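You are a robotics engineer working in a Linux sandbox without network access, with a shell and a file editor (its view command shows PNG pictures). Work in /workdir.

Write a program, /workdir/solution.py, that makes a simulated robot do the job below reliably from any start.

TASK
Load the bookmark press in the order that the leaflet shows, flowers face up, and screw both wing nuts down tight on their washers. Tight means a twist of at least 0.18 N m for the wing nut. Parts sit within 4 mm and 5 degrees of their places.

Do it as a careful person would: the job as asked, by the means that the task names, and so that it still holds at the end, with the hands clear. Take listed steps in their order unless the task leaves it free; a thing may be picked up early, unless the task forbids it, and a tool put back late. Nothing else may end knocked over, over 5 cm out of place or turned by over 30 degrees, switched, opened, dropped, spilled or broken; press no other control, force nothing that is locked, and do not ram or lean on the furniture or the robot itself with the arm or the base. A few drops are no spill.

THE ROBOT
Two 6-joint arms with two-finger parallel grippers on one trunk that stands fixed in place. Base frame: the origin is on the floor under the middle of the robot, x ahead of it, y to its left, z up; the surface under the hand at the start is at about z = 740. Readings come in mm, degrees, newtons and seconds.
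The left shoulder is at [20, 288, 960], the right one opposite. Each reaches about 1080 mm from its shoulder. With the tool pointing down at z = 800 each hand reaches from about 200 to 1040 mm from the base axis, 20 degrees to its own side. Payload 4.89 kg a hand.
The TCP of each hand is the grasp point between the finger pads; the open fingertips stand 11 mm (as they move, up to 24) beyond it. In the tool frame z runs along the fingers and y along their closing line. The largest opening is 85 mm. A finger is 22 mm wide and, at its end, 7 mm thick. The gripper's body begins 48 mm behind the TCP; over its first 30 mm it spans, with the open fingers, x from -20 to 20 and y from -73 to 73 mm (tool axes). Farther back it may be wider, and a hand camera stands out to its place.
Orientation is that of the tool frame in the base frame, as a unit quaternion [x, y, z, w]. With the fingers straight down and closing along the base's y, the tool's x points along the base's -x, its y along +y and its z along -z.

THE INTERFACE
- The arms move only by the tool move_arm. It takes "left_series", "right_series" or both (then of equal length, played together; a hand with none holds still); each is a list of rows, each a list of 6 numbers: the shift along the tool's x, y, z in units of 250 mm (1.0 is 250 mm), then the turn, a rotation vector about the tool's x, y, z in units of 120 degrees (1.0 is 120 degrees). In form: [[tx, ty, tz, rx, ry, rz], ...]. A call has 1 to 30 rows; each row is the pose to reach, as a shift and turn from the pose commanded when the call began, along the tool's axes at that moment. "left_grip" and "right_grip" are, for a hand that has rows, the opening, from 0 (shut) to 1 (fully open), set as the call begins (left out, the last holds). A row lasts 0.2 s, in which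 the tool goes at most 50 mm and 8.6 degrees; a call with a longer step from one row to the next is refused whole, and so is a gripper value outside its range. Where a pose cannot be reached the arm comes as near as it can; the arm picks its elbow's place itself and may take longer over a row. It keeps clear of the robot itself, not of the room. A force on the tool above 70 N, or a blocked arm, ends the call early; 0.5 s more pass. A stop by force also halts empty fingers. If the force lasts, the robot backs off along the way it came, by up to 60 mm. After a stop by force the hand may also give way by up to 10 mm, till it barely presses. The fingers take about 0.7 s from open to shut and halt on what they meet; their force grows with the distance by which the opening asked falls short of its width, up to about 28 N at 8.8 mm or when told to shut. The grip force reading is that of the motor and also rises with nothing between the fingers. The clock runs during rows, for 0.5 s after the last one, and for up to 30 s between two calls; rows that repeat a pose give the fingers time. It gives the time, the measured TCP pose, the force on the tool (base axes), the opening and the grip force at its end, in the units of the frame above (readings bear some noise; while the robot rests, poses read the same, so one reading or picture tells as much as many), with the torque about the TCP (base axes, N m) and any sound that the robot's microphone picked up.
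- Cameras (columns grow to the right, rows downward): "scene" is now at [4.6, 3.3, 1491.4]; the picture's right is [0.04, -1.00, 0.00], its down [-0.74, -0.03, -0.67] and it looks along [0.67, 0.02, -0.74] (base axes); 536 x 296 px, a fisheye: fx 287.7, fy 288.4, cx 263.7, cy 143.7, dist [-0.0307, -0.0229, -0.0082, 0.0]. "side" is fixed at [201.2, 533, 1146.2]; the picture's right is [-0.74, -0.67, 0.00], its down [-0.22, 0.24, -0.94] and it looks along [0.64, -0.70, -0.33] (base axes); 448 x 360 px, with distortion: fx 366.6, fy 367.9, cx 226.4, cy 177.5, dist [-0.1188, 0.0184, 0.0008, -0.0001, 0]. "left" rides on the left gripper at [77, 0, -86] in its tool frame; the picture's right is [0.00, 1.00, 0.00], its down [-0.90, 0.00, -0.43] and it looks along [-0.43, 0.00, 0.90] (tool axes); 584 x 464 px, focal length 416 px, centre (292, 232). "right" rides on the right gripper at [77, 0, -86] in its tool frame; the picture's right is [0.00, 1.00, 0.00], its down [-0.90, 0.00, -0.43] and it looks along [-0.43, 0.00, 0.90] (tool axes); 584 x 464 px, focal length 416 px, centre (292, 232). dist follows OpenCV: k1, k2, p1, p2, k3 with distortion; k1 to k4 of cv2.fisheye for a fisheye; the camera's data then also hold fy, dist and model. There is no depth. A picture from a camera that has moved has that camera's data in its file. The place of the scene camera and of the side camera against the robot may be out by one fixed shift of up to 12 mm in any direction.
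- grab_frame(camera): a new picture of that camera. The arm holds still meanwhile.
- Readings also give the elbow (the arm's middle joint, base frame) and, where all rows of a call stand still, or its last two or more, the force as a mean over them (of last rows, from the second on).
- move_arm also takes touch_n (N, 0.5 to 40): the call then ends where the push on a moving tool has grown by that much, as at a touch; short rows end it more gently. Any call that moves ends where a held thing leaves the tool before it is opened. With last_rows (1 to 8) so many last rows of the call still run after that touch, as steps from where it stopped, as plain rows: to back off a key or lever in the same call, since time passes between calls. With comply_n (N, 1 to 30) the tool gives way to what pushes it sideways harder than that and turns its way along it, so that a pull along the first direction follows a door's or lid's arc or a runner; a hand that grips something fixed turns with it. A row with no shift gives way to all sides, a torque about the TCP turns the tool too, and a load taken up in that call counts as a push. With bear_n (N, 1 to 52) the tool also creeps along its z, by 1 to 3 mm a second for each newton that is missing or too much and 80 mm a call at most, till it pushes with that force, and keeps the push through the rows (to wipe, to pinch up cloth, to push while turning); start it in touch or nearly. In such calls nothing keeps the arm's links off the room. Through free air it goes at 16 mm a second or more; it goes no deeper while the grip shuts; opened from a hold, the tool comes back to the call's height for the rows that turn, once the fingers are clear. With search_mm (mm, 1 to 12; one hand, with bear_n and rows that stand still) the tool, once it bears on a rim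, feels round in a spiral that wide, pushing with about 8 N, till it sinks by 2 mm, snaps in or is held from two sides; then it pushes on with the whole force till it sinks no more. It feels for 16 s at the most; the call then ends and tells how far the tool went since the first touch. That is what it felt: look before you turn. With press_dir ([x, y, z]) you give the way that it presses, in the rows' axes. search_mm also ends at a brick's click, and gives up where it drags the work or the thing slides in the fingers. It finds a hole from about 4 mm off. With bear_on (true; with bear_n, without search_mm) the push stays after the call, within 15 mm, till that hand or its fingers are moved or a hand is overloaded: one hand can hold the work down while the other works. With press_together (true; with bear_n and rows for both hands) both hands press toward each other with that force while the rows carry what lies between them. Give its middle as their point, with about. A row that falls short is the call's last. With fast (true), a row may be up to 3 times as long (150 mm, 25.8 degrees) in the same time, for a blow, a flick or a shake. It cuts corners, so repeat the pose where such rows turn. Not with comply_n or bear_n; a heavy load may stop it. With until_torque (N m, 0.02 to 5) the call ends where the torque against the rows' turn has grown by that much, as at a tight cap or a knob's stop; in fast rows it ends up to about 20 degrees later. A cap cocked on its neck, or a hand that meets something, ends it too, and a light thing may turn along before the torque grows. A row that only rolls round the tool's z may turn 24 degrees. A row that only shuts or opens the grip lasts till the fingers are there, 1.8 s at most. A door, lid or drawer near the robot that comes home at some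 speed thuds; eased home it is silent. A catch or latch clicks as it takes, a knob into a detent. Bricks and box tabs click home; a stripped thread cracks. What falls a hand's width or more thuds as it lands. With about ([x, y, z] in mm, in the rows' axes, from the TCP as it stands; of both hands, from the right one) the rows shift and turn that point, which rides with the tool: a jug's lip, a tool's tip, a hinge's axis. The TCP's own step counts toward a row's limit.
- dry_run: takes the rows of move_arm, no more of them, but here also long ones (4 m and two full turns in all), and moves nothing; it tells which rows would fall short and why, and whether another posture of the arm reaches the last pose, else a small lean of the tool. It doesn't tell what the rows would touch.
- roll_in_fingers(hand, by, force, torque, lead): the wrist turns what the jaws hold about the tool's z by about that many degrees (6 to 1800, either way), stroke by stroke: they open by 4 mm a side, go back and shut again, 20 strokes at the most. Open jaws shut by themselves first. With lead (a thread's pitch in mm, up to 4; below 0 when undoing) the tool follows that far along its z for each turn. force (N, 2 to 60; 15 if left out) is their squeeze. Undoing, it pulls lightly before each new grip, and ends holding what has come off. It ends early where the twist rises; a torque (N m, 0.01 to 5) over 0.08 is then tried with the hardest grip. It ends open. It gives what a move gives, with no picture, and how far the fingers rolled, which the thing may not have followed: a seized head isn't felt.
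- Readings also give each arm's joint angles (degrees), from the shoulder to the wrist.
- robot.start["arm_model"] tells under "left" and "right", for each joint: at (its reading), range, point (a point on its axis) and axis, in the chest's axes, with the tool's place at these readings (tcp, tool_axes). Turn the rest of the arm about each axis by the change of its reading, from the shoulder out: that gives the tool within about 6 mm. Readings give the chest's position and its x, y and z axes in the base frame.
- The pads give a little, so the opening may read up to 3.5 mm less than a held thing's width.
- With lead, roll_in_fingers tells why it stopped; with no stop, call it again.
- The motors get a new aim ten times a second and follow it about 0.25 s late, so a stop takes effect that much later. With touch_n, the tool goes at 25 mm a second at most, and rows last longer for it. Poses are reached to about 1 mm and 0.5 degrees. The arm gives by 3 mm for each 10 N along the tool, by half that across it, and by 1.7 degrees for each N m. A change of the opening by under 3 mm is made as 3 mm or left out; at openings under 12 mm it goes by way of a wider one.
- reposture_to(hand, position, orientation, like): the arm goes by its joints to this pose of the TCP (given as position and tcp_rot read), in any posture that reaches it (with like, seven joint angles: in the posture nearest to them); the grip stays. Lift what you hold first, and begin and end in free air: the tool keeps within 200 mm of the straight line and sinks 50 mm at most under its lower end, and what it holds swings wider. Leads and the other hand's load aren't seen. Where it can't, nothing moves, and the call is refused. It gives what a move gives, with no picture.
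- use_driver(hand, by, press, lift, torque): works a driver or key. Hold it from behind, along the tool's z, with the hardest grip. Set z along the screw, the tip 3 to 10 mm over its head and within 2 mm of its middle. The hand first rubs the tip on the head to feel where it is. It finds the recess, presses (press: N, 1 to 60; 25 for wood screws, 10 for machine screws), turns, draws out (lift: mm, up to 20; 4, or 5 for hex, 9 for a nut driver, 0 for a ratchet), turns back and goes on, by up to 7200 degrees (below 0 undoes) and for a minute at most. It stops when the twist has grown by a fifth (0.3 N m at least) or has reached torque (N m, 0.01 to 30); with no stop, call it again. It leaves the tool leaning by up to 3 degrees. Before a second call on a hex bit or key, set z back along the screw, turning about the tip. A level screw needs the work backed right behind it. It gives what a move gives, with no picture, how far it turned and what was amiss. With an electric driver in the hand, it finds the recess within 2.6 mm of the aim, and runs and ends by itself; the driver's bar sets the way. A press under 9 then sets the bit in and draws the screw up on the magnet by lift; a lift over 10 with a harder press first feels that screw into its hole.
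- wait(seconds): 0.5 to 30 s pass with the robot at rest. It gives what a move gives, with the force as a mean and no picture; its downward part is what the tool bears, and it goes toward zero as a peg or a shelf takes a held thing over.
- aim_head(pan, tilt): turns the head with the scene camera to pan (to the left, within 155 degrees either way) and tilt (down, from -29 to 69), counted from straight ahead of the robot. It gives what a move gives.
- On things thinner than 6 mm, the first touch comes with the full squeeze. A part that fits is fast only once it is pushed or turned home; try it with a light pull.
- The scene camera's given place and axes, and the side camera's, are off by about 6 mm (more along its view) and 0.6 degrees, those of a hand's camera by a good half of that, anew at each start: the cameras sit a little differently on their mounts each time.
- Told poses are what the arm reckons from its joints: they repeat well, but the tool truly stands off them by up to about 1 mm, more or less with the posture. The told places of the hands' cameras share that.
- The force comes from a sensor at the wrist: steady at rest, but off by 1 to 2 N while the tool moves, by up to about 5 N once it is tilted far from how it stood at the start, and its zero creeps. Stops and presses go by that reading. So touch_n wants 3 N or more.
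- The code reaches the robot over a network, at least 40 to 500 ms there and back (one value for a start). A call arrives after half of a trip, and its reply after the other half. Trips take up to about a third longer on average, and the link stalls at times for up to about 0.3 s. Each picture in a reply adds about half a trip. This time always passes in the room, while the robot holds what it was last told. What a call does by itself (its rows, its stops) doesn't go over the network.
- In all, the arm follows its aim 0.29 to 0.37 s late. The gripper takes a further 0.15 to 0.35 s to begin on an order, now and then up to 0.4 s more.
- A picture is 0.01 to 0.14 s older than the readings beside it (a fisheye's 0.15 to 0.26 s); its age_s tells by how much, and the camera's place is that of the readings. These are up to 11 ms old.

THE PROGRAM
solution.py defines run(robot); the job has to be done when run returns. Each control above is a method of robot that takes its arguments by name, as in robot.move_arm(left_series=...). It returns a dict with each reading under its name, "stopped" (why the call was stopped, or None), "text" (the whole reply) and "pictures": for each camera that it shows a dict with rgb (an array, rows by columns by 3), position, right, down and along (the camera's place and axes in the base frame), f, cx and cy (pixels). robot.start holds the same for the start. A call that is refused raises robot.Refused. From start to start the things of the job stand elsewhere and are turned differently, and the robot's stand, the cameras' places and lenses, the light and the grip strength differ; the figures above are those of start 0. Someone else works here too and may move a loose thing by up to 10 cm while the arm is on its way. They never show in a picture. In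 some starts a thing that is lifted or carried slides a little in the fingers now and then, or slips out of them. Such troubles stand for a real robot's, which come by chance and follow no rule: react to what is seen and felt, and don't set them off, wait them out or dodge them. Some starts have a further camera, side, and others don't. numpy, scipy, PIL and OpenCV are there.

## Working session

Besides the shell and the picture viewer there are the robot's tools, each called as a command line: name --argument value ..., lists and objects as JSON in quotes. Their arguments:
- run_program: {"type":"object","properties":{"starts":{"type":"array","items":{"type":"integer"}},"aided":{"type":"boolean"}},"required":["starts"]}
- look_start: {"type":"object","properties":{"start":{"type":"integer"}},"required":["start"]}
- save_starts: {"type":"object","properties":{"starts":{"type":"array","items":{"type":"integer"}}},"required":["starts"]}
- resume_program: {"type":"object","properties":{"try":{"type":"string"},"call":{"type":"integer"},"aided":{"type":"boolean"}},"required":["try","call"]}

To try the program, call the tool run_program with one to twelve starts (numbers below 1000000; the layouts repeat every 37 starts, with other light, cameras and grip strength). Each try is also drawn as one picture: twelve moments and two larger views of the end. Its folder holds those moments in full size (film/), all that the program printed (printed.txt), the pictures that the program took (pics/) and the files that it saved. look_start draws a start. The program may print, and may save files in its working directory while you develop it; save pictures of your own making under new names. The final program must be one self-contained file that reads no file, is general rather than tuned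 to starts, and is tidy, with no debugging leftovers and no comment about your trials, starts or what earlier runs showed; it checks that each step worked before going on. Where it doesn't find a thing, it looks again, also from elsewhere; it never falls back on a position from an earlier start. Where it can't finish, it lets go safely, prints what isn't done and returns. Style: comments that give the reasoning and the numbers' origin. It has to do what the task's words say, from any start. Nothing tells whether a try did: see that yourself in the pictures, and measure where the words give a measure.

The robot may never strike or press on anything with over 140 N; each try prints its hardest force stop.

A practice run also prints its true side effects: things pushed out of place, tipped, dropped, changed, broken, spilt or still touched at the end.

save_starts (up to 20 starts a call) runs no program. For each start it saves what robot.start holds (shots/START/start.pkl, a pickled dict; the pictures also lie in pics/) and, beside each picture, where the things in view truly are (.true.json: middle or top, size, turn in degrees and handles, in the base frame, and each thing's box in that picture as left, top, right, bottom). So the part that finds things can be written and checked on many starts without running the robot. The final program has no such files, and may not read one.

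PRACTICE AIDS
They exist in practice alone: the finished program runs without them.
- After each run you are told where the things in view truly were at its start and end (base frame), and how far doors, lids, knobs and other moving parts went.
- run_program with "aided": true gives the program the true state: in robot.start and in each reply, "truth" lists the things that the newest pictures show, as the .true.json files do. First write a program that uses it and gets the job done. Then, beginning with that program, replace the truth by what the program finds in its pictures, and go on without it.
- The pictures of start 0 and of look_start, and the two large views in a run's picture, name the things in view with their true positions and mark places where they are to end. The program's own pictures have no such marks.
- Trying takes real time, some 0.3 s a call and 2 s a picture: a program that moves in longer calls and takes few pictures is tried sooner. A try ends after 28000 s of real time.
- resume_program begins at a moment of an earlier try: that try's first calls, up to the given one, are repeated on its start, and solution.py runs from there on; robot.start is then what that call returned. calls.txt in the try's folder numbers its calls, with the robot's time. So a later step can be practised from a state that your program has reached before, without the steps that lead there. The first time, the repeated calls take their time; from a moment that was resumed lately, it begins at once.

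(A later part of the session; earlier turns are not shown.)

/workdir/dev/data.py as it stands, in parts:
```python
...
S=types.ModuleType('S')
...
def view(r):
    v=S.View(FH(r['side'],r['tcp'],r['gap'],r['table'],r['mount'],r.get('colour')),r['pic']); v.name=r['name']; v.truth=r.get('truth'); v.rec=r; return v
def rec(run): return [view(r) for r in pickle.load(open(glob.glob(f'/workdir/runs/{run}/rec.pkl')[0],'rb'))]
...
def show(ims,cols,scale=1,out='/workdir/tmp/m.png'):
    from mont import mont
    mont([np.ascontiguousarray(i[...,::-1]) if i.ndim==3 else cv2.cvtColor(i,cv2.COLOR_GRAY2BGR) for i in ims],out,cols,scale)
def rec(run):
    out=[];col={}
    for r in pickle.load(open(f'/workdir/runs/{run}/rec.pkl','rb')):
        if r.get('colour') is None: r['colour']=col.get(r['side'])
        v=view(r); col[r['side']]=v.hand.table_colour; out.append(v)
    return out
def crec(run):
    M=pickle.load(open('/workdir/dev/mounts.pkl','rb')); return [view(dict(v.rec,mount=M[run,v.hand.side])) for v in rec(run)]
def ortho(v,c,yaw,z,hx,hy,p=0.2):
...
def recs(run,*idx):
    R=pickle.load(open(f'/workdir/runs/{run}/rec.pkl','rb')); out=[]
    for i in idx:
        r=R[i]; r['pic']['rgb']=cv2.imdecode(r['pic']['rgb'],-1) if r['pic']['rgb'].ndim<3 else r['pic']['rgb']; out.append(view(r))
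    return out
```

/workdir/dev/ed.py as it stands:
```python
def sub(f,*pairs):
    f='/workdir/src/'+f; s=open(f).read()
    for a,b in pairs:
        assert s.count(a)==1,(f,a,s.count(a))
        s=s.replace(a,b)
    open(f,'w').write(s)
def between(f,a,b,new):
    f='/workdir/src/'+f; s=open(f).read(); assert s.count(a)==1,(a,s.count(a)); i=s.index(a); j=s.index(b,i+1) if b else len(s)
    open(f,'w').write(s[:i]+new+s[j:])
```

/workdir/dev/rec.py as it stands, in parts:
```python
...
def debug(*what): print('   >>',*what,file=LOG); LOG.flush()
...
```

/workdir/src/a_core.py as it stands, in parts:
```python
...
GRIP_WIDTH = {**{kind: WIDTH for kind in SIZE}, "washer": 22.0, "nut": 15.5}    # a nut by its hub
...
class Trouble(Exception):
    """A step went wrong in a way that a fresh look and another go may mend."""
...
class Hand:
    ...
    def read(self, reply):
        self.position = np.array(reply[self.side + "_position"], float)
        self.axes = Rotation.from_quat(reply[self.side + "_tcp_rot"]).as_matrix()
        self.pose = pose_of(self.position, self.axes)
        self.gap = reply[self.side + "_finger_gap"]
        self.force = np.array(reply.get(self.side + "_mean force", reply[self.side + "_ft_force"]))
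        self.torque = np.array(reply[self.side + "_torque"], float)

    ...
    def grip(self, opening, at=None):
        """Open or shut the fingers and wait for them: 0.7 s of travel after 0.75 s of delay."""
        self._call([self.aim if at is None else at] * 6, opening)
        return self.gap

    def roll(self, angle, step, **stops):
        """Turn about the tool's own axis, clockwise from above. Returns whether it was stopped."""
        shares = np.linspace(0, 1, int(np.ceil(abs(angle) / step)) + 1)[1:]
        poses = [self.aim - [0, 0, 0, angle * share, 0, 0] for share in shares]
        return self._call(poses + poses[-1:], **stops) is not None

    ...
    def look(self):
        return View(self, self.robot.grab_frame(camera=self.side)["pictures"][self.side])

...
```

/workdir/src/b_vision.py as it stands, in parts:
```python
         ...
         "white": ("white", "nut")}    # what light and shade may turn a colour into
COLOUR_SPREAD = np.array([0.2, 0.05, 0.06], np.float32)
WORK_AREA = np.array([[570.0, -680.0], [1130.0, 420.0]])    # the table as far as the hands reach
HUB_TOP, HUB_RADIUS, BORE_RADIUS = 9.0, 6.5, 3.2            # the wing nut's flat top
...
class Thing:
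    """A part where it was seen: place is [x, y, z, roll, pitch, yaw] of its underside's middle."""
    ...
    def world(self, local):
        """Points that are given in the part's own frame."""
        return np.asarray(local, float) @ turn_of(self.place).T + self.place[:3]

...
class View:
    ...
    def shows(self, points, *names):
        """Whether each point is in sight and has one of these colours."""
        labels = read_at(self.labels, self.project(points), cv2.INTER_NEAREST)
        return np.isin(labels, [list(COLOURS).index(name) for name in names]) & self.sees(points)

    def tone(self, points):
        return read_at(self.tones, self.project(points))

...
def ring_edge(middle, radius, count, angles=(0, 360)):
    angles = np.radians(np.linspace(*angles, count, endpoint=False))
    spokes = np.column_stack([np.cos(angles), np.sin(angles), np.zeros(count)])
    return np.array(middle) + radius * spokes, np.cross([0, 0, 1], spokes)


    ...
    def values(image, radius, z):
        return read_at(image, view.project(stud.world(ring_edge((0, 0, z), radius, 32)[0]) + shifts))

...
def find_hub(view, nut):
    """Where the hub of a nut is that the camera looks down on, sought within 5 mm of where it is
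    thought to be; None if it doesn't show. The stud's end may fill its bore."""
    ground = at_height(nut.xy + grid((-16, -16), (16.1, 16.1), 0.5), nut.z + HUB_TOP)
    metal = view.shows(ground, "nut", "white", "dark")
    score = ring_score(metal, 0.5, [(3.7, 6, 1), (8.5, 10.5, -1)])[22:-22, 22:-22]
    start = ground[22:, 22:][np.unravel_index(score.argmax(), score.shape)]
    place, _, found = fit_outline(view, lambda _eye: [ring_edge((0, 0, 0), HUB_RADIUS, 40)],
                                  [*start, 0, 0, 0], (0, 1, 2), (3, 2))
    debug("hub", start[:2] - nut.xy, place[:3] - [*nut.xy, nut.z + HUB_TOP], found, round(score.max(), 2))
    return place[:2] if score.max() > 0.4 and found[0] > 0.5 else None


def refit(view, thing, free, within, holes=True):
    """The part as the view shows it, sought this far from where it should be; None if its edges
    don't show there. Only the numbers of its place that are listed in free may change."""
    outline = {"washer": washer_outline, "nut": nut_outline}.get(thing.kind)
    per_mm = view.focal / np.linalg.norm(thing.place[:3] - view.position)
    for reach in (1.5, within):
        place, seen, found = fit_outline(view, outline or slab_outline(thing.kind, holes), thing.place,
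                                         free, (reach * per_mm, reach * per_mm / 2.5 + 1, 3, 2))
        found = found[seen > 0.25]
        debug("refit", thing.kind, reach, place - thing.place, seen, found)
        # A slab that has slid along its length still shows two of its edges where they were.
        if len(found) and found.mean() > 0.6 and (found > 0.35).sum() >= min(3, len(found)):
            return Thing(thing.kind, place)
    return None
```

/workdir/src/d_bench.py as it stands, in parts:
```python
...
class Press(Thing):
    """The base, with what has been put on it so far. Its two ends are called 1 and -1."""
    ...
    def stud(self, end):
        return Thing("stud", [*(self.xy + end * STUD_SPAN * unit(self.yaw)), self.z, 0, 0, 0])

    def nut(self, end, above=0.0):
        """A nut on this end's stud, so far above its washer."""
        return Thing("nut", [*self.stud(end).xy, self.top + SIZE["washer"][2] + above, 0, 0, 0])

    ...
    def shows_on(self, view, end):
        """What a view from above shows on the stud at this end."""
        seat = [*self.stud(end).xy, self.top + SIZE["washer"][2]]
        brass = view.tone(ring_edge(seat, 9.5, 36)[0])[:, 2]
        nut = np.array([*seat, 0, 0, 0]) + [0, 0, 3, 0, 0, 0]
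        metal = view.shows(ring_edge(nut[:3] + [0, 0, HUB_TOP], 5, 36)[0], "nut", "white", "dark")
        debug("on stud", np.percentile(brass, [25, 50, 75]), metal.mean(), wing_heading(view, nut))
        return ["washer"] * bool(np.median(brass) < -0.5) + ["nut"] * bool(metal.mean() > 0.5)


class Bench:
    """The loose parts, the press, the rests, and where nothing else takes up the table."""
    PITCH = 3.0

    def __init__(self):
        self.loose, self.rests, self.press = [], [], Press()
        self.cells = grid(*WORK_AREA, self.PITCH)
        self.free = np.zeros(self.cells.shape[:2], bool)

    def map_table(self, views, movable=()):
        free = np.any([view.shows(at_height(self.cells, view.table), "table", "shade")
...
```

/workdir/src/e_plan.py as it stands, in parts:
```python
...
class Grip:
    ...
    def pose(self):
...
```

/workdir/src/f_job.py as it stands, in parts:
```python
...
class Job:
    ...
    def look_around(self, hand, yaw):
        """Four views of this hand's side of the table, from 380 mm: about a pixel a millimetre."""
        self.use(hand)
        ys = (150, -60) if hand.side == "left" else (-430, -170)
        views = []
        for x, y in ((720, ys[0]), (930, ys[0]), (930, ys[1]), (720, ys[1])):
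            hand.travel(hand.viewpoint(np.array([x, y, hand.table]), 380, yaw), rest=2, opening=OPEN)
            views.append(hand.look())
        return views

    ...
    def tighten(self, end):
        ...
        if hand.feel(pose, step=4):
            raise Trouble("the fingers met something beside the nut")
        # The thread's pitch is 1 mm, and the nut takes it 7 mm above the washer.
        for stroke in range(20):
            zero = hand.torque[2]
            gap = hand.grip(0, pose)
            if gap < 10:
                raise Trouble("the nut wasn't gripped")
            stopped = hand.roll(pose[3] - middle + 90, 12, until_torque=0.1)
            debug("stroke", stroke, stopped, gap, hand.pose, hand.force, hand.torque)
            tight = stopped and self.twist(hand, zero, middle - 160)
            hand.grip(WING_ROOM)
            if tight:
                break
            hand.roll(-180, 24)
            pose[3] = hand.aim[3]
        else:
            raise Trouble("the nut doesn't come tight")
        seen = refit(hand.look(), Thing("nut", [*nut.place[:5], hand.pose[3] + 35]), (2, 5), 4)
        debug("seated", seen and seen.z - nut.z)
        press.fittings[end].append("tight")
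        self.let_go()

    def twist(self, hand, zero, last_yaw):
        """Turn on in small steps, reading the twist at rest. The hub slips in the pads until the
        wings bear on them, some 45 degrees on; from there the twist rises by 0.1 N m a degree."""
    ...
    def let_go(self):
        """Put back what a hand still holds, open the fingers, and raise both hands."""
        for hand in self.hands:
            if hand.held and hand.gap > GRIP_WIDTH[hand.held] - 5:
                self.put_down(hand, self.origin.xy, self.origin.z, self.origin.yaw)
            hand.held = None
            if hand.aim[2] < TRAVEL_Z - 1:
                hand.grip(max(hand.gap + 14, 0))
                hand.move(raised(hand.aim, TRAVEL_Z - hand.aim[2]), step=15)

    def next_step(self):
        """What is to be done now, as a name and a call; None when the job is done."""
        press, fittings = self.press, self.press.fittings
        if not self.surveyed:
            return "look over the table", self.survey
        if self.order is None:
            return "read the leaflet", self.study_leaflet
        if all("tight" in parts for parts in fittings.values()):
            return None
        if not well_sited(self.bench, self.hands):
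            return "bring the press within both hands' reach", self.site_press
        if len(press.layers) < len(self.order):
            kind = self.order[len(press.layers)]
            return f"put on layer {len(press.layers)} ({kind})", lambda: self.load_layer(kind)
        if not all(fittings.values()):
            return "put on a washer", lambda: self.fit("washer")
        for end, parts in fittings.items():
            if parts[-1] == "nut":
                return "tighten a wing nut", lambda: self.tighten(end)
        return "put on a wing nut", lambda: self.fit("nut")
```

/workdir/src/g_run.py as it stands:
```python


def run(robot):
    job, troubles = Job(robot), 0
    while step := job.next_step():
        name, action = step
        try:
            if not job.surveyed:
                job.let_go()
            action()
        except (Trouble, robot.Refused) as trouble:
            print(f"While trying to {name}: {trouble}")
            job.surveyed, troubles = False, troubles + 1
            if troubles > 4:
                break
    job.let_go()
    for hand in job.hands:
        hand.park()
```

View /workdir/runs/018_start0/film.png

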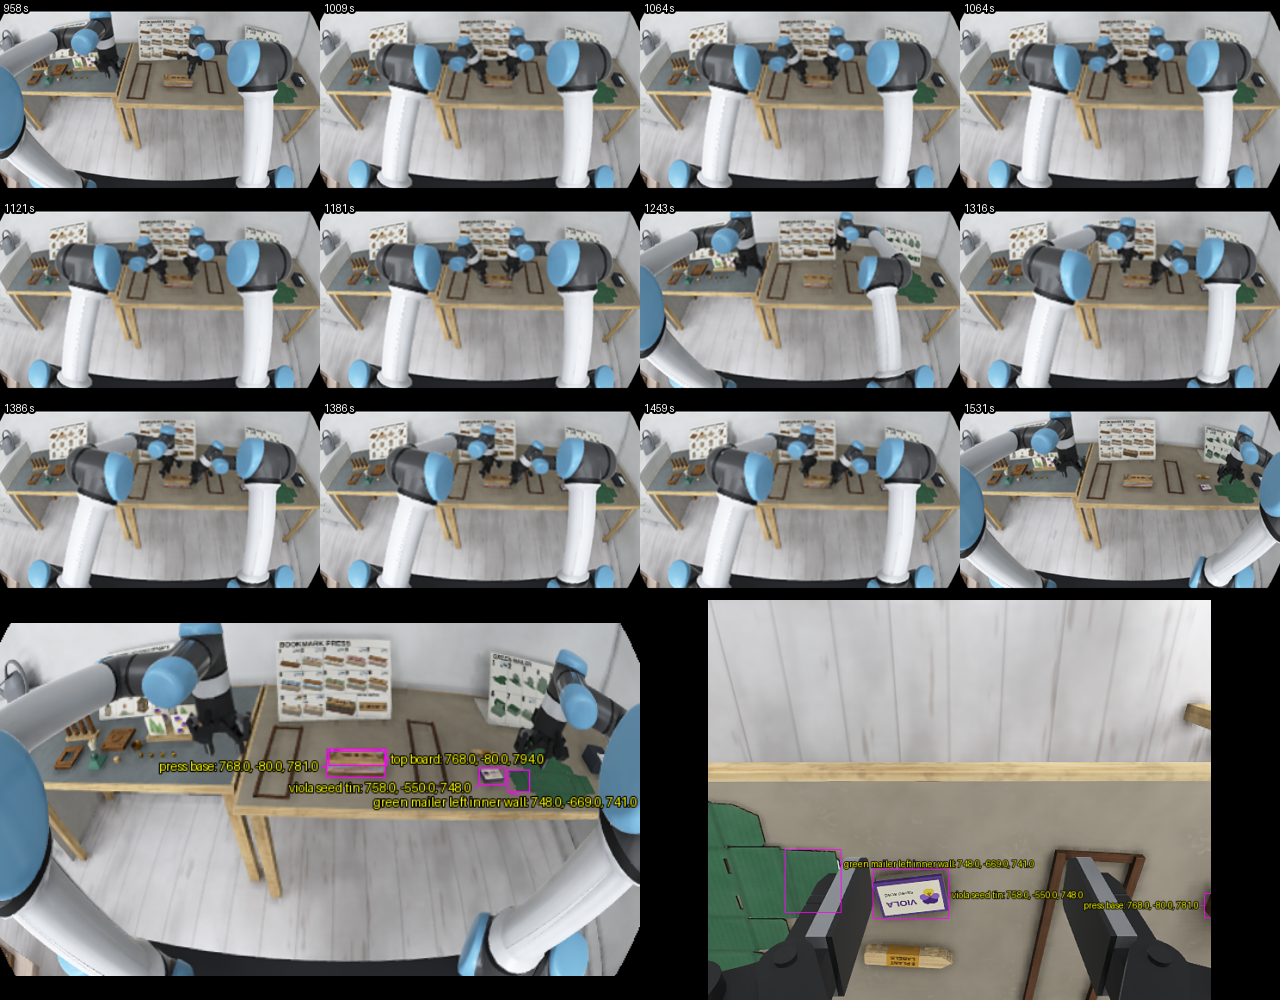

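```bash
cd /workdir; sed -n 242p runs/018_start0/log.txt | cut -c600-; cd dev; python - <<'E'
from data import *
vs=rec('018_start0')
print([(i,v.name) for i,v in enumerate(vs)])
show([v.rgb[150:400,170:420] for v in vs if v.name=='tighten'],2,2)
E
```

```text
47.0, 0.07], [-50.0, 0.07], [-52.0, 0.05], [-55.0, 0.03], [-57.0, 0.01], [-60.0, -0.01], [-62.0, 0.01], [-65.0, 0.1], [-67.0, 0.17], [-69.0, 0.28], [-70.0, 0.36]]
[(0, 'look_at_press'), (1, 'tighten'), (2, 'look_at'), (3, 'pick'), (4, 'look_at_press'), (5, 'look_at_press'), (6, 'tighten')]
```

View /workdir/tmp/m.png

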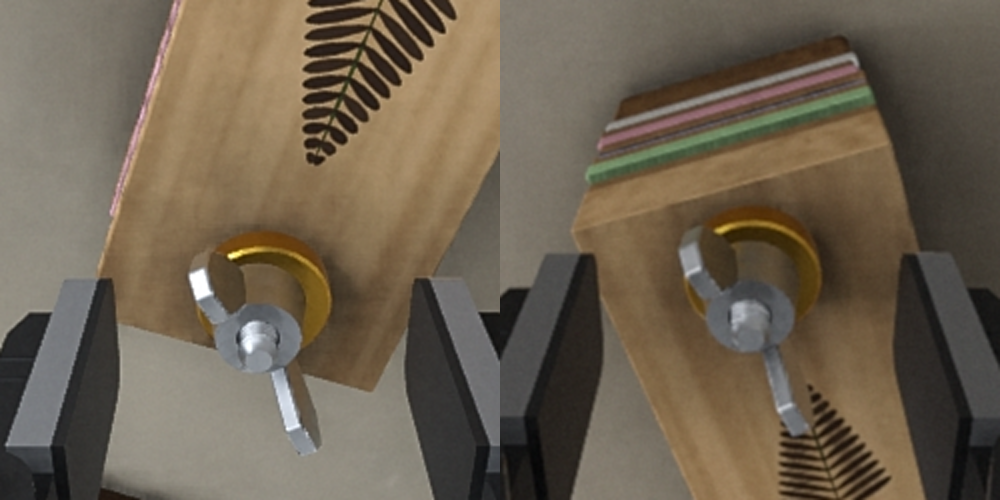

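```bash
cd /workdir; cat > /tmp/e.py <<'E'
import sys; sys.path.insert(0,'/workdir/dev')
from ed import *
sub('b_vision.py',('''def refit(view''','''def nut_height(view, nut):
    """How far above this place a nut stands on its stud, from a view at a slant."""
    def metal(radius, height):
        ring = nut.world(ring_edge((0, 0, HUB_TOP + height), radius, 48)[0])
        return view.shows(ring, *METAL).mean()

    return max(np.arange(-3, 10, 0.5), key=lambda height: metal(HUB_RADIUS - 0.7, height)
               - metal(HUB_RADIUS + 0.7, height))


def refit(view'''),
('''view.shows(ground, "nut", "white", "dark")''','''view.shows(ground, *METAL)'''),
('''COLOUR_SPREAD =''','''METAL = ("nut", "white", "dark")       # bare steel, as it mirrors the room
COLOUR_SPREAD ='''))
between('d_bench.py','''        seat = [*self.stud(end).xy''','''

class Bench''','''        nut = self.nut(end)
        brass = view.tone(nut.world(ring_edge((0, 0, 0), 9.5, 36)[0]))[:, 2]
        metal = view.shows(nut.world(ring_edge((0, 0, HUB_TOP + 3), 5, 36)[0]), *METAL)
        debug("on stud", np.percentile(brass, [25, 50, 75]), metal.mean())
        return ["washer"] * bool(np.median(brass) < -0.55) + ["nut"] * bool(metal.mean() > 0.5)
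''')
sub('f_job.py',('''            stopped = hand.roll(pose[3] - middle + 90, 12, until_torque=0.1)
''','''            # A light push in the first stroke, in case the thread hasn't taken yet.
            push = {} if stroke else {"bear_n": 4}
            stopped = hand.roll(pose[3] - middle + 90, 12, until_torque=0.1, **push)
'''),
('''        seen = refit(hand.look(), Thing("nut", [*nut.place[:5], hand.pose[3] + 35]), (2, 5), 4)
        debug("seated", seen and seen.z - nut.z)
''','''        height = nut_height(hand.look(), nut)
        debug("seated", height)
        if height > 2.5:
            raise Trouble("the nut has jammed above its washer")
'''),
('''            if hand.held and hand.gap > GRIP_WIDTH[hand.held] - 5:''','''            if hand.held and hand.grip(0) > GRIP_WIDTH[hand.held] - 5:'''),
('''hand.grip(max(hand.gap + 14, 0))''','''hand.grip(hand.gap + 14)'''),
('''        views = []
        for yaw in (0, 70, -70):
''','''        self.let_go()
        views = []
        for yaw in (0, 70, -70):
'''),
('''    def next_step(self):''','''    def undone(self):
        """The steps that are still to do, in words."""
        press = self.press
        layers = self.order[len(press.layers):] if self.order else ["all the layers"]
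        return [f"put on {kind}" for kind in layers] + [
            words for parts in press.fittings.values()
            for words in ("put on a washer", "put on a wing nut", "tighten it")[len(parts):]]

    def next_step(self):'''))
open('/workdir/src/g_run.py','w').write('''

def run(robot):
    job = Job(robot)
    # A mishap costs two turns, a look and another go; fetching a part may take two more.
    least_left, turns = np.inf, 0
    while (step := job.next_step()) and turns < 14:
        name, action = step
        try:
            action()
        except (Trouble, robot.Refused) as trouble:
            print(f"While trying to {name}: {trouble}")
            job.surveyed = False
        turns += 1
        if job.order and len(job.undone()) < least_left:
            least_left, turns = len(job.undone()), 0
    for action in (job.let_go, *(hand.park for hand in job.hands)):
        try:
            action()
        except (Trouble, robot.Refused) as trouble:
            print(f"While drawing the hands back: {trouble}")
    print("Not done: " + ", ".join(job.undone()) if job.undone() else "The job is done.")
''')
E
python /tmp/e.py; sed -i '/^_so=Press.shows_on/,$d' dev/rec.py; : > dev/x1.py; dev/mk.sh; cd dev;  python - <<'E'
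from data import *
for v in rec('018_start0'):
    if v.name=='tighten':
        pl,layers,f=v.rec['press']; p=S.Press(); p.place=pl.copy(); p.layers=layers
        end=min((1,-1),key=lambda e:np.linalg.norm(p.stud(e).xy-v.tcp[:2])); print(S.nut_height(v,p.nut(end)),S.nut_height(v,p.nut(end,-5)))
E
```

```text
0.0 5.0
-1.0 4.0
```

run_program --starts '[1,4,7,11,18,35]' --aided true

```text
start 1: the program ran to its end; ended at 1582 s after 786 calls; force stops 0; side effects: none; picture: runs/019_start1/film.png
truly, at the start (base frame, mm): press base middle [801.0, -132.0, 781.0], turned -83.0 degrees; white blotter middle [898.0, 107.0, 751.0], turned -88.0 degrees; cover card middle [983.0, 109.0, 751.0], turned -90.0 degrees; pink blotter middle [694.0, -345.0, 751.0], turned -110.0 degrees; cover card middle [775.0, -372.0, 751.0], turned -108.0 degrees; blue blotter middle [855.0, -400.0, 751.0], turned -108.0 degrees; cover card middle [935.0, -428.0, 751.0], turned -110.0 degrees; green blotter middle [728.0, 103.0, 751.0], turned -90.0 degrees; cover card middle [813.0, 105.0, 751.0], turned -88.0 degrees; top board middle [946.0, -121.0, 747.0], turned -92.0 degrees; thick washer middle [710.0, -214.0, 743.0], turned -152.0 degrees; thick washer middle [732.0, -85.0, 743.0], turned -167.0 degrees; wing nut middle [653.0, 6.0, 749.0], turned 75.0 degrees; wing nut middle [653.0, -50.0, 749.0], turned -109.0 degrees; batten rest middle [819.0, -388.0, 744.0], turned -109.0 degrees; viola seed tin middle [758.0, -600.0, 748.0], turned -82.0 degrees
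truly, at the end (base frame, mm): press base middle [786.0, -105.0, 781.0], turned -90.0 degrees; white blotter middle [787.0, -105.0, 758.0], turned -90.0 degrees; cover card middle [787.0, -105.0, 786.0], turned -90.0 degrees; pink blotter middle [787.0, -105.0, 766.0], turned -90.0 degrees; cover card middle [787.0, -105.0, 762.0], turned -90.0 degrees; blue blotter middle [787.0, -105.0, 774.0], turned -90.0 degrees; cover card middle [787.0, -105.0, 778.0], turned -90.0 degrees; green blotter middle [787.0, -105.0, 782.0], turned -90.0 degrees; cover card middle [787.0, -105.0, 770.0], turned -90.0 degrees; top board middle [787.0, -105.0, 795.0], turned -90.0 degrees; thick washer middle [787.0, -178.0, 804.0], turned -68.0 degrees; thick washer middle [788.0, -32.0, 805.0], turned 112.0 degrees; wing nut middle [787.0, -32.0, 822.0], turned -111.0 degrees; wing nut middle [786.0, -178.0, 817.0], turned -9.0 degrees; viola seed tin middle [758.0, -600.0, 748.0], turned -82.0 degrees; batten rest middle [819.0, -388.0, 744.0], turned -109.0 degrees
The leaflet's order: base, white, card, pink, card, blue, card, green, card, board
While trying to bring the press within both hands' reach: the base has been moved
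While trying to bring the press within both hands' reach: the base has been moved
While trying to put on a washer: the washer doesn't sit in the fingers as it should
While trying to put on a washer: the washer doesn't sit in the fingers as it should
While trying to put on a wing nut: the press doesn't show where it was, with the board on top
While trying to put on a wing nut: the press doesn't show where it was, with the board on top
While trying to tighten a wing nut: the press doesn't show where it was, with the board on top
While trying to tighten a wing nut: the press doesn't show where it was, with the board on top
While trying to tighten a wing nut: the press doesn't show where it was, with the board on top
While trying to tighten a wing nut: the press doesn't show where it was, with the board on top
While trying to tighten a wing nut: the press doesn't show where it was, with the board on top
While trying to tighten a wing nut: the press doesn't show where it was, with the board on top
While trying to tighten a wing nut: the press doesn't show where it was, with the board on top
Not done: tighten it
end board {1: ['washer', 'nut', 'tight'], -1: ['washer', 'nut']}

start 4: the program ran to its end; ended at 1421 s after 685 calls; force stops 0; side effects: none; picture: runs/019_start4/film.png
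truly, at the start (base frame, mm): press base middle [894.0, -89.0, 781.0], turned -89.0 degrees; white blotter middle [913.0, 163.0, 751.0], turned -82.0 degrees; cover card middle [998.0, 172.0, 751.0], turned -84.0 degrees; pink blotter middle [713.0, -378.0, 751.0], turned -81.0 degrees; cover card middle [796.0, -363.0, 751.0], turned -79.0 degrees; blue blotter middle [880.0, -347.0, 751.0], turned -79.0 degrees; cover card middle [964.0, -332.0, 751.0], turned -81.0 degrees; green blotter middle [744.0, 143.0, 751.0], turned -84.0 degrees; cover card middle [829.0, 153.0, 751.0], turned -82.0 degrees; top board middle [1020.0, -128.0, 747.0], turned -89.0 degrees; thick washer middle [892.0, -210.0, 743.0], turned 52.0 degrees; thick washer middle [679.0, 44.0, 743.0], turned -170.0 degrees; wing nut middle [795.0, -45.0, 749.0], turned 121.0 degrees; wing nut middle [699.0, -12.0, 749.0], turned -46.0 degrees; batten rest middle [876.0, 158.0, 744.0], turned -83.0 degrees
truly, at the end (base frame, mm): press base middle [731.0, -163.0, 781.0], turned -91.0 degrees; white blotter middle [732.0, -163.0, 758.0], turned -91.0 degrees; cover card middle [731.0, -164.0, 786.0], turned -91.0 degrees; pink blotter middle [731.0, -163.0, 766.0], turned -91.0 degrees; cover card middle [731.0, -163.0, 762.0], turned -91.0 degrees; blue blotter middle [731.0, -163.0, 774.0], turned -91.0 degrees; cover card middle [731.0, -163.0, 778.0], turned -91.0 degrees; green blotter middle [731.0, -163.0, 782.0], turned -91.0 degrees; cover card middle [731.0, -163.0, 770.0], turned -91.0 degrees; top board middle [731.0, -162.0, 794.0], turned -91.0 degrees; thick washer middle [733.0, -90.0, 804.0], turned -68.0 degrees; thick washer middle [731.0, -237.0, 804.0], turned 159.0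 degrees; wing nut middle [733.0, -90.0, 817.0], turned -75.0 degrees; wing nut middle [730.0, -236.0, 817.0], turned 141.0 degrees; viola seed tin middle [808.0, -550.0, 748.0], turned -82.0 degrees; green mailer left front ear middle [715.0, -747.0, 741.0], turned to -0.0 degrees (shut 90.0, open 0.0)
truly, parts that move: green mailer left front ear turns from 90 (shut) to 0 (open) degrees: -0 at the start, -0 to -0 on the way, -0 at the end; green mailer left inner wall turns from 90 (shut) to 0 (open) degrees: 0 at the start, 0 to 0 on the way, 0 at the end
The leaflet's order: base, white, card, pink, card, blue, card, green, card, board
While trying to put on a washer: the washer doesn't sit in the fingers as it should
The job is done.
end board {1: ['washer', 'nut', 'tight'], -1: ['washer', 'nut', 'tight']}

start 7: the program ran to its end; ended at 503 s after 229 calls; force stops 0; side effects: none; picture: runs/019_start7/film.png
truly, at the start (base frame, mm): press base middle [864.0, -233.0, 781.0], turned -93.0 degrees; white blotter middle [853.0, 16.0, 751.0], turned -87.0 degrees; cover card middle [938.0, 19.0, 751.0], turned -89.0 degrees; pink blotter middle [669.0, -482.0, 751.0], turned -90.0 degrees; cover card middle [754.0, -481.0, 751.0], turned -88.0 degrees; blue blotter middle [839.0, -479.0, 751.0], turned -88.0 degrees; cover card middle [924.0, -478.0, 751.0], turned -90.0 degrees; green blotter middle [684.0, 9.0, 751.0], turned -89.0 degrees; cover card middle [769.0, 13.0, 751.0], turned -87.0 degrees; top board middle [954.0, -242.0, 747.0], turned -92.0 degrees; thick washer middle [684.0, -266.0, 743.0], turned 173.0 degrees; thick washer middle [764.0, -145.0, 743.0], turned -150.0 degrees; wing nut middle [666.0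, -201.0, 749.0], turned 131.0 degrees; wing nut middle [725.0, -345.0, 749.0], turned 41.0 degrees; batten rest middle [816.0, 14.0, 744.0], turned -88.0 degrees; batten rest middle [801.0, -480.0, 744.0], turned -89.0 degrees
truly, at the end (base frame, mm): press base middle [709.0, -200.0, 781.0], turned -90.0 degrees; white blotter middle [853.0, 16.0, 751.0], turned -87.0 degrees; cover card middle [938.0, 19.0, 751.0], turned -89.0 degrees; pink blotter middle [669.0, -482.0, 751.0], turned -90.0 degrees; cover card middle [754.0, -481.0, 751.0], turned -88.0 degrees; blue blotter middle [839.0, -479.0, 751.0], turned -88.0 degrees; cover card middle [924.0, -478.0, 751.0], turned -90.0 degrees; green blotter middle [684.0, 9.0, 751.0], turned -89.0 degrees; cover card middle [769.0, 13.0, 751.0], turned -87.0 degrees; top board middle [954.0, -242.0, 747.0], turned -92.0 degrees; thick washer middle [634.0, -92.0, 743.0], turned 172.0 degrees; thick washer middle [764.0, -145.0, 743.0], turned -150.0 degrees; wing nut middle [786.0, -104.0, 749.0], turned 131.0 degrees; wing nut middle [725.0, -345.0, 749.0], turned 41.0 degrees; batten rest middle [801.0, -480.0, 744.0], turned -89.0 degrees; viola seed tin middle [758.0, -700.0, 748.0], turned -82.0 degrees
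The leaflet's order: base, white, card, pink, card, blue, card, green, card, board
While trying to put on layer 1 (white): the white isn't where it was
While trying to put on layer 1 (white): the white isn't where it was
While trying to put on layer 1 (white): the white isn't where it was
While trying to put on layer 1 (white): the white isn't where it was
While trying to put on layer 1 (white): the white isn't where it was
While trying to put on layer 1 (white): the white isn't where it was
While trying to put on layer 1 (white): the white isn't where it was
Not done: put on white, put on card, put on pink, put on card, put on blue, put on card, put on green, put on card, put on board, put on a washer, put on a wing nut, tighten it, put on a washer, put on a wing nut, tighten it
end base {1: [], -1: []}

start 11: the program ran to its end; ended at 1487 s after 758 calls; force stops 0; side effects: none; picture: runs/019_start11/film.png
truly, at the start (base frame, mm): press base middle [794.0, -158.0, 781.0], turned -92.0 degrees; white blotter middle [851.0, 109.0, 751.0], turned -87.0 degrees; cover card middle [936.0, 112.0, 751.0], turned -89.0 degrees; pink blotter middle [668.0, -362.0, 751.0], turned -103.0 degrees; cover card middle [751.0, -380.0, 751.0], turned -101.0 degrees; blue blotter middle [835.0, -397.0, 751.0], turned -101.0 degrees; cover card middle [918.0, -415.0, 751.0], turned -103.0 degrees; green blotter middle [681.0, 104.0, 751.0], turned -89.0 degrees; cover card middle [766.0, 106.0, 751.0], turned -87.0 degrees; top board middle [940.0, -107.0, 747.0], turned -105.0 degrees; thick washer middle [833.0, -26.0, 743.0], turned 143.0 degrees; thick washer middle [671.0, -33.0, 743.0], turned 70.0 degrees; wing nut middle [769.0, -22.0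, 749.0], turned -138.0 degrees; wing nut middle [712.0, -215.0, 749.0], turned -9.0 degrees; batten rest middle [813.0, 108.0, 744.0], turned -88.0 degrees; batten rest middle [798.0, -390.0, 744.0], turned -102.0 degrees
truly, at the end (base frame, mm): press base middle [722.0, -164.0, 781.0], turned -91.0 degrees; white blotter middle [722.0, -164.0, 758.0], turned -92.0 degrees; cover card middle [723.0, -165.0, 786.0], turned -91.0 degrees; pink blotter middle [722.0, -164.0, 766.0], turned -92.0 degrees; cover card middle [723.0, -164.0, 762.0], turned -92.0 degrees; blue blotter middle [723.0, -164.0, 774.0], turned -90.0 degrees; cover card middle [723.0, -164.0, 778.0], turned -90.0 degrees; green blotter middle [723.0, -165.0, 782.0], turned -90.0 degrees; cover card middle [722.0, -164.0, 770.0], turned -90.0 degrees; top board middle [723.0, -164.0, 795.0], turned -90.0 degrees; thick washer middle [724.0, -91.0, 804.0], turned 21.0 degrees; thick washer middle [722.0, -237.0, 804.0], turned 170.0 degrees; wing nut middle [724.0, -91.0, 817.0], turned 9.0 degrees; wing nut middle [721.0, -237.0, 817.0], turned 176.0 degrees; batten rest middle [813.0, 108.0, 744.0], turned -88.0 degrees; batten rest middle [798.0, -390.0, 744.0], turned -102.0 degrees
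The leaflet's order: base, white, card, pink, card, blue, card, green, card, board
While trying to put on layer 9 (board): the board isn't where it was
While trying to put on a wing nut: the press doesn't show where it was, with the board on top
While trying to put on a wing nut: the stud doesn't show where it should
The job is done.
end board {1: ['washer', 'nut', 'tight'], -1: ['washer', 'nut', 'tight']}

start 18: the program ran to its end; ended at 1377 s after 769 calls; force stops 0; side effects: none; picture: runs/019_start18/film.png
truly, at the start (base frame, mm): press base middle [665.0, -60.0, 781.0], turned -88.0 degrees; white blotter middle [847.0, 147.0, 751.0], turned -89.0 degrees; cover card middle [932.0, 147.0, 751.0], turned -91.0 degrees; pink blotter middle [666.0, -268.0, 751.0], turned -95.0 degrees; cover card middle [751.0, -274.0, 751.0], turned -93.0 degrees; blue blotter middle [836.0, -280.0, 751.0], turned -93.0 degrees; cover card middle [921.0, -286.0, 751.0], turned -95.0 degrees; green blotter middle [677.0, 148.0, 751.0], turned -91.0 degrees; cover card middle [762.0, 147.0, 751.0], turned -89.0 degrees; top board middle [892.0, -80.0, 747.0], turned 80.0 degrees; thick washer middle [929.0, 48.0, 743.0], turned -147.0 degrees; thick washer middle [811.0, -140.0, 743.0], turned 161.0 degrees; wing nut middle [758.0, -71.0, 749.0], turned -85.0 degrees; wing nut middle [755.0, -135.0, 749.0], turned 166.0 degrees; batten rest middle [799.0, -277.0, 744.0], turned -94.0 degrees; viola seed tin middle [758.0, -550.0, 748.0], turned -82.0 degrees
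truly, at the end (base frame, mm): press base middle [665.0, -60.0, 781.0], turned -88.0 degrees; white blotter middle [713.0, -3.0, 757.0], turned -90.0 degrees; cover card middle [932.0, 147.0, 751.0], turned -91.0 degrees; pink blotter middle [666.0, -268.0, 751.0], turned -95.0 degrees; cover card middle [751.0, -274.0, 751.0], turned -93.0 degrees; blue blotter middle [836.0, -280.0, 751.0], turned -93.0 degrees; cover card middle [921.0, -286.0, 751.0], turned -95.0 degrees; green blotter middle [677.0, 148.0, 751.0], turned -91.0 degrees; cover card middle [762.0, 147.0, 751.0], turned -89.0 degrees; top board middle [892.0, -80.0, 747.0], turned 80.0 degrees; thick washer middle [929.0, 48.0, 743.0], turned -147.0 degrees; thick washer middle [811.0, -140.0, 743.0], turned 161.0 degrees; wing nut middle [758.0, -71.0, 749.0], turned -85.0 degrees; wing nut middle [755.0, -135.0, 749.0], turned 166.0 degrees; viola seed tin middle [758.0, -550.0, 748.0], turned -82.0 degrees; green mailer left inner wall middle [748.0, -669.0, 741.0], turned to 0.0 degrees (shut 90.0, open 0.0)
truly, parts that move: green mailer left inner wall turns from 90 (shut) to 0 (open) degrees: 0 at the start, 0 to 0 on the way, 0 at the end
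The leaflet's order: base, white, card, pink, card, blue, card, green, card, board
While trying to put on layer 1 (white): stopped in row 10 (left hand): the held thing left the tool; the commanded pose is now the measured one
While trying to look over the table: the press wasn't seen
While trying to look over the table: the press wasn't seen
While trying to look over the table: the press wasn't seen
While trying to look over the table: the press wasn't seen
While trying to look over the table: the press wasn't seen
While trying to look over the table: the press wasn't seen
While trying to look over the table: the press wasn't seen
While trying to look over the table: the press wasn't seen
While trying to look over the table: the press wasn't seen
While trying to look over the table: the press wasn't seen
While trying to look over the table: the press wasn't seen
While trying to look over the table: the press wasn't seen
While trying to look over the table: the press wasn't seen
Not done: put on white, put on card, put on pink, put on card, put on blue, put on card, put on green, put on card, put on board, put on a washer, put on a wing nut, tighten it, put on a washer, put on a wing nut, tighten it
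end base {1: [], -1: []}

start 35: the program ran to its end; ended at 457 s after 227 calls; force stops 0; side effects: none; picture: runs/019_start35/film.png
truly, at the start (base frame, mm): press base middle [854.0, -199.0, 781.0], turned -100.0 degrees; white blotter middle [893.0, 55.0, 751.0], turned -89.0 degrees; cover card middle [978.0, 55.0, 751.0], turned -91.0 degrees; pink blotter middle [718.0, -440.0, 751.0], turned -88.0 degrees; cover card middle [803.0, -435.0, 751.0], turned -86.0 degrees; blue blotter middle [888.0, -431.0, 751.0], turned -86.0 degrees; cover card middle [973.0, -426.0, 751.0], turned -88.0 degrees; green blotter middle [723.0, 55.0, 751.0], turned -91.0 degrees; cover card middle [808.0, 55.0, 751.0], turned -89.0 degrees; top board middle [990.0, -185.0, 747.0], turned -94.0 degrees; thick washer middle [924.0, -245.0, 743.0], turned 86.0 degrees; wing nut middle [759.0, -130.0, 749.0], turned -144.0 degrees; wing nut middle [750.0, -187.0, 749.0], turned -144.0 degrees; batten rest middle [855.0, 55.0, 744.0], turned -90.0 degrees
truly, at the end (base frame, mm): press base middle [756.0, -145.0, 781.0], turned -90.0 degrees; white blotter middle [893.0, 55.0, 751.0], turned -89.0 degrees; cover card middle [978.0, 55.0, 751.0], turned -91.0 degrees; pink blotter middle [718.0, -440.0, 751.0], turned -88.0 degrees; cover card middle [803.0, -435.0, 751.0], turned -86.0 degrees; blue blotter middle [888.0, -431.0, 751.0], turned -86.0 degrees; cover card middle [973.0, -426.0, 751.0], turned -88.0 degrees; green blotter middle [723.0, 55.0, 751.0], turned -91.0 degrees; cover card middle [808.0, 55.0, 751.0], turned -89.0 degrees; top board middle [990.0, -185.0, 747.0], turned -94.0 degrees; thick washer middle [924.0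, -245.0, 743.0], turned 86.0 degrees; wing nut middle [681.0, -131.0, 749.0], turned -144.0 degrees; wing nut middle [681.0, -188.0, 749.0], turned -144.0 degrees; viola seed tin middle [808.0, -650.0, 748.0], turned -82.0 degrees; batten rest middle [850.0, -433.0, 744.0], turned -87.0 degrees
truly, parts that move: green mailer left inner wall turns from 90 (shut) to 0 (open) degrees: 0 at the start, 0 to 0 on the way, 0 at the end
The leaflet's order: base, white, card, pink, card, blue, card, green, card, board
While trying to put on layer 1 (white): the white isn't where it was
While trying to put on layer 1 (white): the white isn't where it was
While trying to put on layer 1 (white): the white isn't where it was
While trying to put on layer 1 (white): the white isn't where it was
While trying to put on layer 1 (white): the white isn't where it was
While trying to put on layer 1 (white): the white isn't where it was
While trying to put on layer 1 (white): the white isn't where it was
Not done: put on white, put on card, put on pink, put on card, put on blue, put on card, put on green, put on card, put on board, put on a washer, put on a wing nut, tighten it, put on a washer, put on a wing nut, tighten it
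end base {1: [], -1: []}
```

```bash
cd /workdir; cat > dev/tr.py <<'E'
# the last view and debug lines before each trouble
import sys,re
for run in sys.argv[1:]:
    L=open(f'/workdir/runs/{run}/log.txt').read().split('\n'); D=[l for l in L if l.startswith('   >>')]
    last=None
    for i,l in enumerate(D):
        if 'STEP' in l and 'look over' in l and i>0:
            j=i-1
            while j>0 and not D[j].startswith('   >> view'): j-=1
            print(run,l[6:]); [print('     ',x[6:200]) for x in D[j:i]]
E
python dev/tr.py 019_start1 019_start4 019_start11; python dev/tr.py 019_start7 019_start35 | head -12
```

```text
019_start1 STEP 57 look over the table
      view 22
      refit base 1.5 [ 0.28 -3.75  0.    0.    0.    0.  ] [1. 1. 0. 0.] [0.86 0.98]
019_start1 STEP 81 look over the table
      view 32
      refit base 1.5 [ 0.37 -4.75  0.    0.    0.    0.  ] [1. 1. 0. 0.] [0.95 0.98]
019_start1 STEP 354 look over the table
      view 95
      refit board 1.5 [ 0.3  -1.58  1.79  0.    0.    0.19] [0.59 0.59 0.   0.7 ] [1.   0.96 0.86]
      top board (1.7916937627355765, ('board', True))
      stud [-0.6  2. ] [-0.57  2.07] [1.  0.9] 1.12
      on stud [-0.21 -0.21 -0.2 ] 0.0
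      refit washer 1.5 [ 0.14 -0.14  0.    0.    0.    0.  ] [0.58] [0.57]
      refit washer 7 [ 6.23 -1.82  0.    0.    0.    0.  ] [0.6] [0.31]
019_start1 STEP 389 look over the table
      view 106
      refit board 1.5 [-0.03 -1.77  1.73  0.    0.    0.16] [0.59 0.59 0.   0.7 ] [1.   1.   0.93]
      top board (1.7279327393025596, ('board', True))
      stud [-0.6  1.8] [-0.63  1.78] [1.   0.95] 1.15
      on stud [-0.21 -0.21 -0.2 ] 0.0
      refit washer 1.5 [ 0.16 -0.06  0.    0.    0.    0.  ] [0.54] [0.58]
      refit washer 7 [ 0.4  -3.35  0.    0.    0.    0.  ] [0.54] [0.46]
019_start1 STEP 562 look over the table
      view 128
      refit board 1.5 [ 0.66  2.32  2.43  0.    0.   -0.  ] [0.57 0.61 0.5  0.  ] [1.  1.  0.3]
      refit board 7 [0.66 6.58 2.4  0.   0.   0.01] [0.59 0.61 0.5  0.  ] [1.  1.  0.3]
      top board None
019_start1 STEP 598 look over the table
      view 139
      refit board 1.5 [0.22 4.2  2.54 0.   0.   0.3 ] [0.57 0.59 0.5  0.  ] [1.  1.  0.3]
      refit board 7 [0.23 5.47 2.47 0.   0.   0.33] [0.57 0.61 0.5  0.  ] [1.  1.  0.3]
      top board None
019_start1 STEP 648 look over the table
      view 151
      refit board 1.5 [ 0.49  0.18  1.34  0.    0.   -0.04] [0.98 0.98 1.   0.  ] [1.   0.84 0.25]
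      refit board 7 [ 0.49  0.15  1.33  0.    0.   -0.05] [0.98 0.98 1.   0.  ] [1.   0.84 0.25]
      top board None
019_start1 STEP 668 look over the table
      view 160
      refit board 1.5 [1.39 1.05 1.2  0.   0.   0.15] [0.98 0.98 1.   0.  ] [1.   0.88 0.2 ]
      refit board 7 [1.39 1.11 1.2  0.   0.   0.14] [0.98 0.98 1.   0.  ] [1.   0.88 0.2 ]
      top board None
019_start1 STEP 688 look over the table
      view 169
      refit board 1.5 [1.45 0.97 1.39 0.   0.   0.11] [0.98 0.98 1.   0.  ] [1.   0.84 0.25]
      refit board 7 [1.45 1.69 1.42 0.   0.   0.12] [0.98 0.98 1.   0.  ] [1.   0.86 0.25]
      top board None
019_start1 STEP 708 look over the table
      view 178
      refit board 1.5 [ 1.29  1.23  1.32  0.    0.   -0.05] [0.98 0.98 1.   0.  ] [1.   0.91 0.25]
      refit board 7 [ 1.29  1.21  1.31  0.    0.   -0.04] [0.98 0.98 1.   0.  ] [1.   0.91 0.25]
      top board None
019_start1 STEP 728 look over the table
      view 187
      refit board 1.5 [1.36 0.75 1.38 0.   0.   0.06] [0.98 0.98 1.   0.  ] [1.   0.84 0.25]
      refit board 7 [1.36 0.75 1.37 0.   0.   0.06] [0.98 0.98 1.   0.  ] [1.   0.86 0.25]
      top board None
019_start1 STEP 748 look over the table
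      view 196
      refit board 1.5 [0.41 0.59 1.17 0.   0.   0.21] [0.98 0.98 1.   0.  ] [1.   0.93 0.35]
      refit board 7 [0.41 0.6  1.16 0.   0.   0.22] [0.98 0.98 1.   0.  ] [1.   0.95 0.35]
      top board None
019_start1 STEP 768 look over the table
      view 205
      refit board 1.5 [1.02 1.08 1.35 0.   0.   0.12] [0.98 0.98 1.   0.  ] [1.   0.86 0.25]
      refit board 7 [1.01 1.16 1.38 0.   0.   0.11] [0.98 0.98 1.   0.  ] [1.   0.86 0.3 ]
      top board None
019_start4 STEP 338 look over the table
      view 78
      refit board 1.5 [-0.27 -1.04  1.7   0.    0.   -0.18] [0.57 0.57 0.   0.65] [1.   1.   0.85]
      top board (1.6958071341656478, ('board', True))
      stud [0.4 1. ] [0.26 1.04] [1.  0.6] 1.09
      on stud [-0.21 -0.21 -0.2 ] 0.0
      refit washer 1.5 [ 0.05 -0.22  0.    0.    0.    0.  ] [0.54] [0.54]
      refit washer 7 [ 0.07 -0.22  0.    0.    0.    0.  ] [0.54] [0.54]
019_start11 STEP 288 look over the table
      view 70
019_start11 STEP 527 look over the table
      view 105
      refit board 1.5 [0.72 3.04 2.17 0.   0.   0.03] [0.59 0.61 0.   0.5 ] [1.  1.  0.3]
      refit board 7 [ 0.69 -5.68  2.24  0.    0.    0.02] [0.57 0.59 1.   0.5 ] [1.   1.   0.05 0.3 ]
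      top board None
019_start11 STEP 580 look over the table
      view 124
      refit board 1.5 [-0.71  1.37  2.09  0.    0.    0.05] [0.59 0.59 0.   0.5 ] [1.  1.  0.3]
      refit board 7 [-0.73 -6.98  2.02  0.    0.    0.05] [0.57 0.57 1.   0.55] [1.   1.   0.1  0.36]
      top board (2.0214069868802653, ('board', True))
      stud [2. 4.] [1.51 4.31] [0.43 0.4 ] 0.73
019_start7 STEP 96 look over the table
      view 29
019_start7 STEP 118 look over the table
      view 39
019_start7 STEP 140 look over the table
      view 49
019_start7 STEP 162 look over the table
      view 59
019_start7 STEP 184 look over the table
      view 69
019_start7 STEP 206 look over the table
      view 79
```

```bash
cd /workdir/dev; python - <<'E'
from data import *
a=recs('019_start1',22,95,128,151); b=recs('019_start7',29)+recs('019_start35',30)+recs('019_start11',70,105)
print([v.name for v in a+b])
show([v.rgb for v in a+b],4,0.7)
E
```

```text
['pick', 'look_at_press', 'look_at_press', 'look_at_press', 'look_at', 'look_around', 'look_at', 'look_at_press']
```

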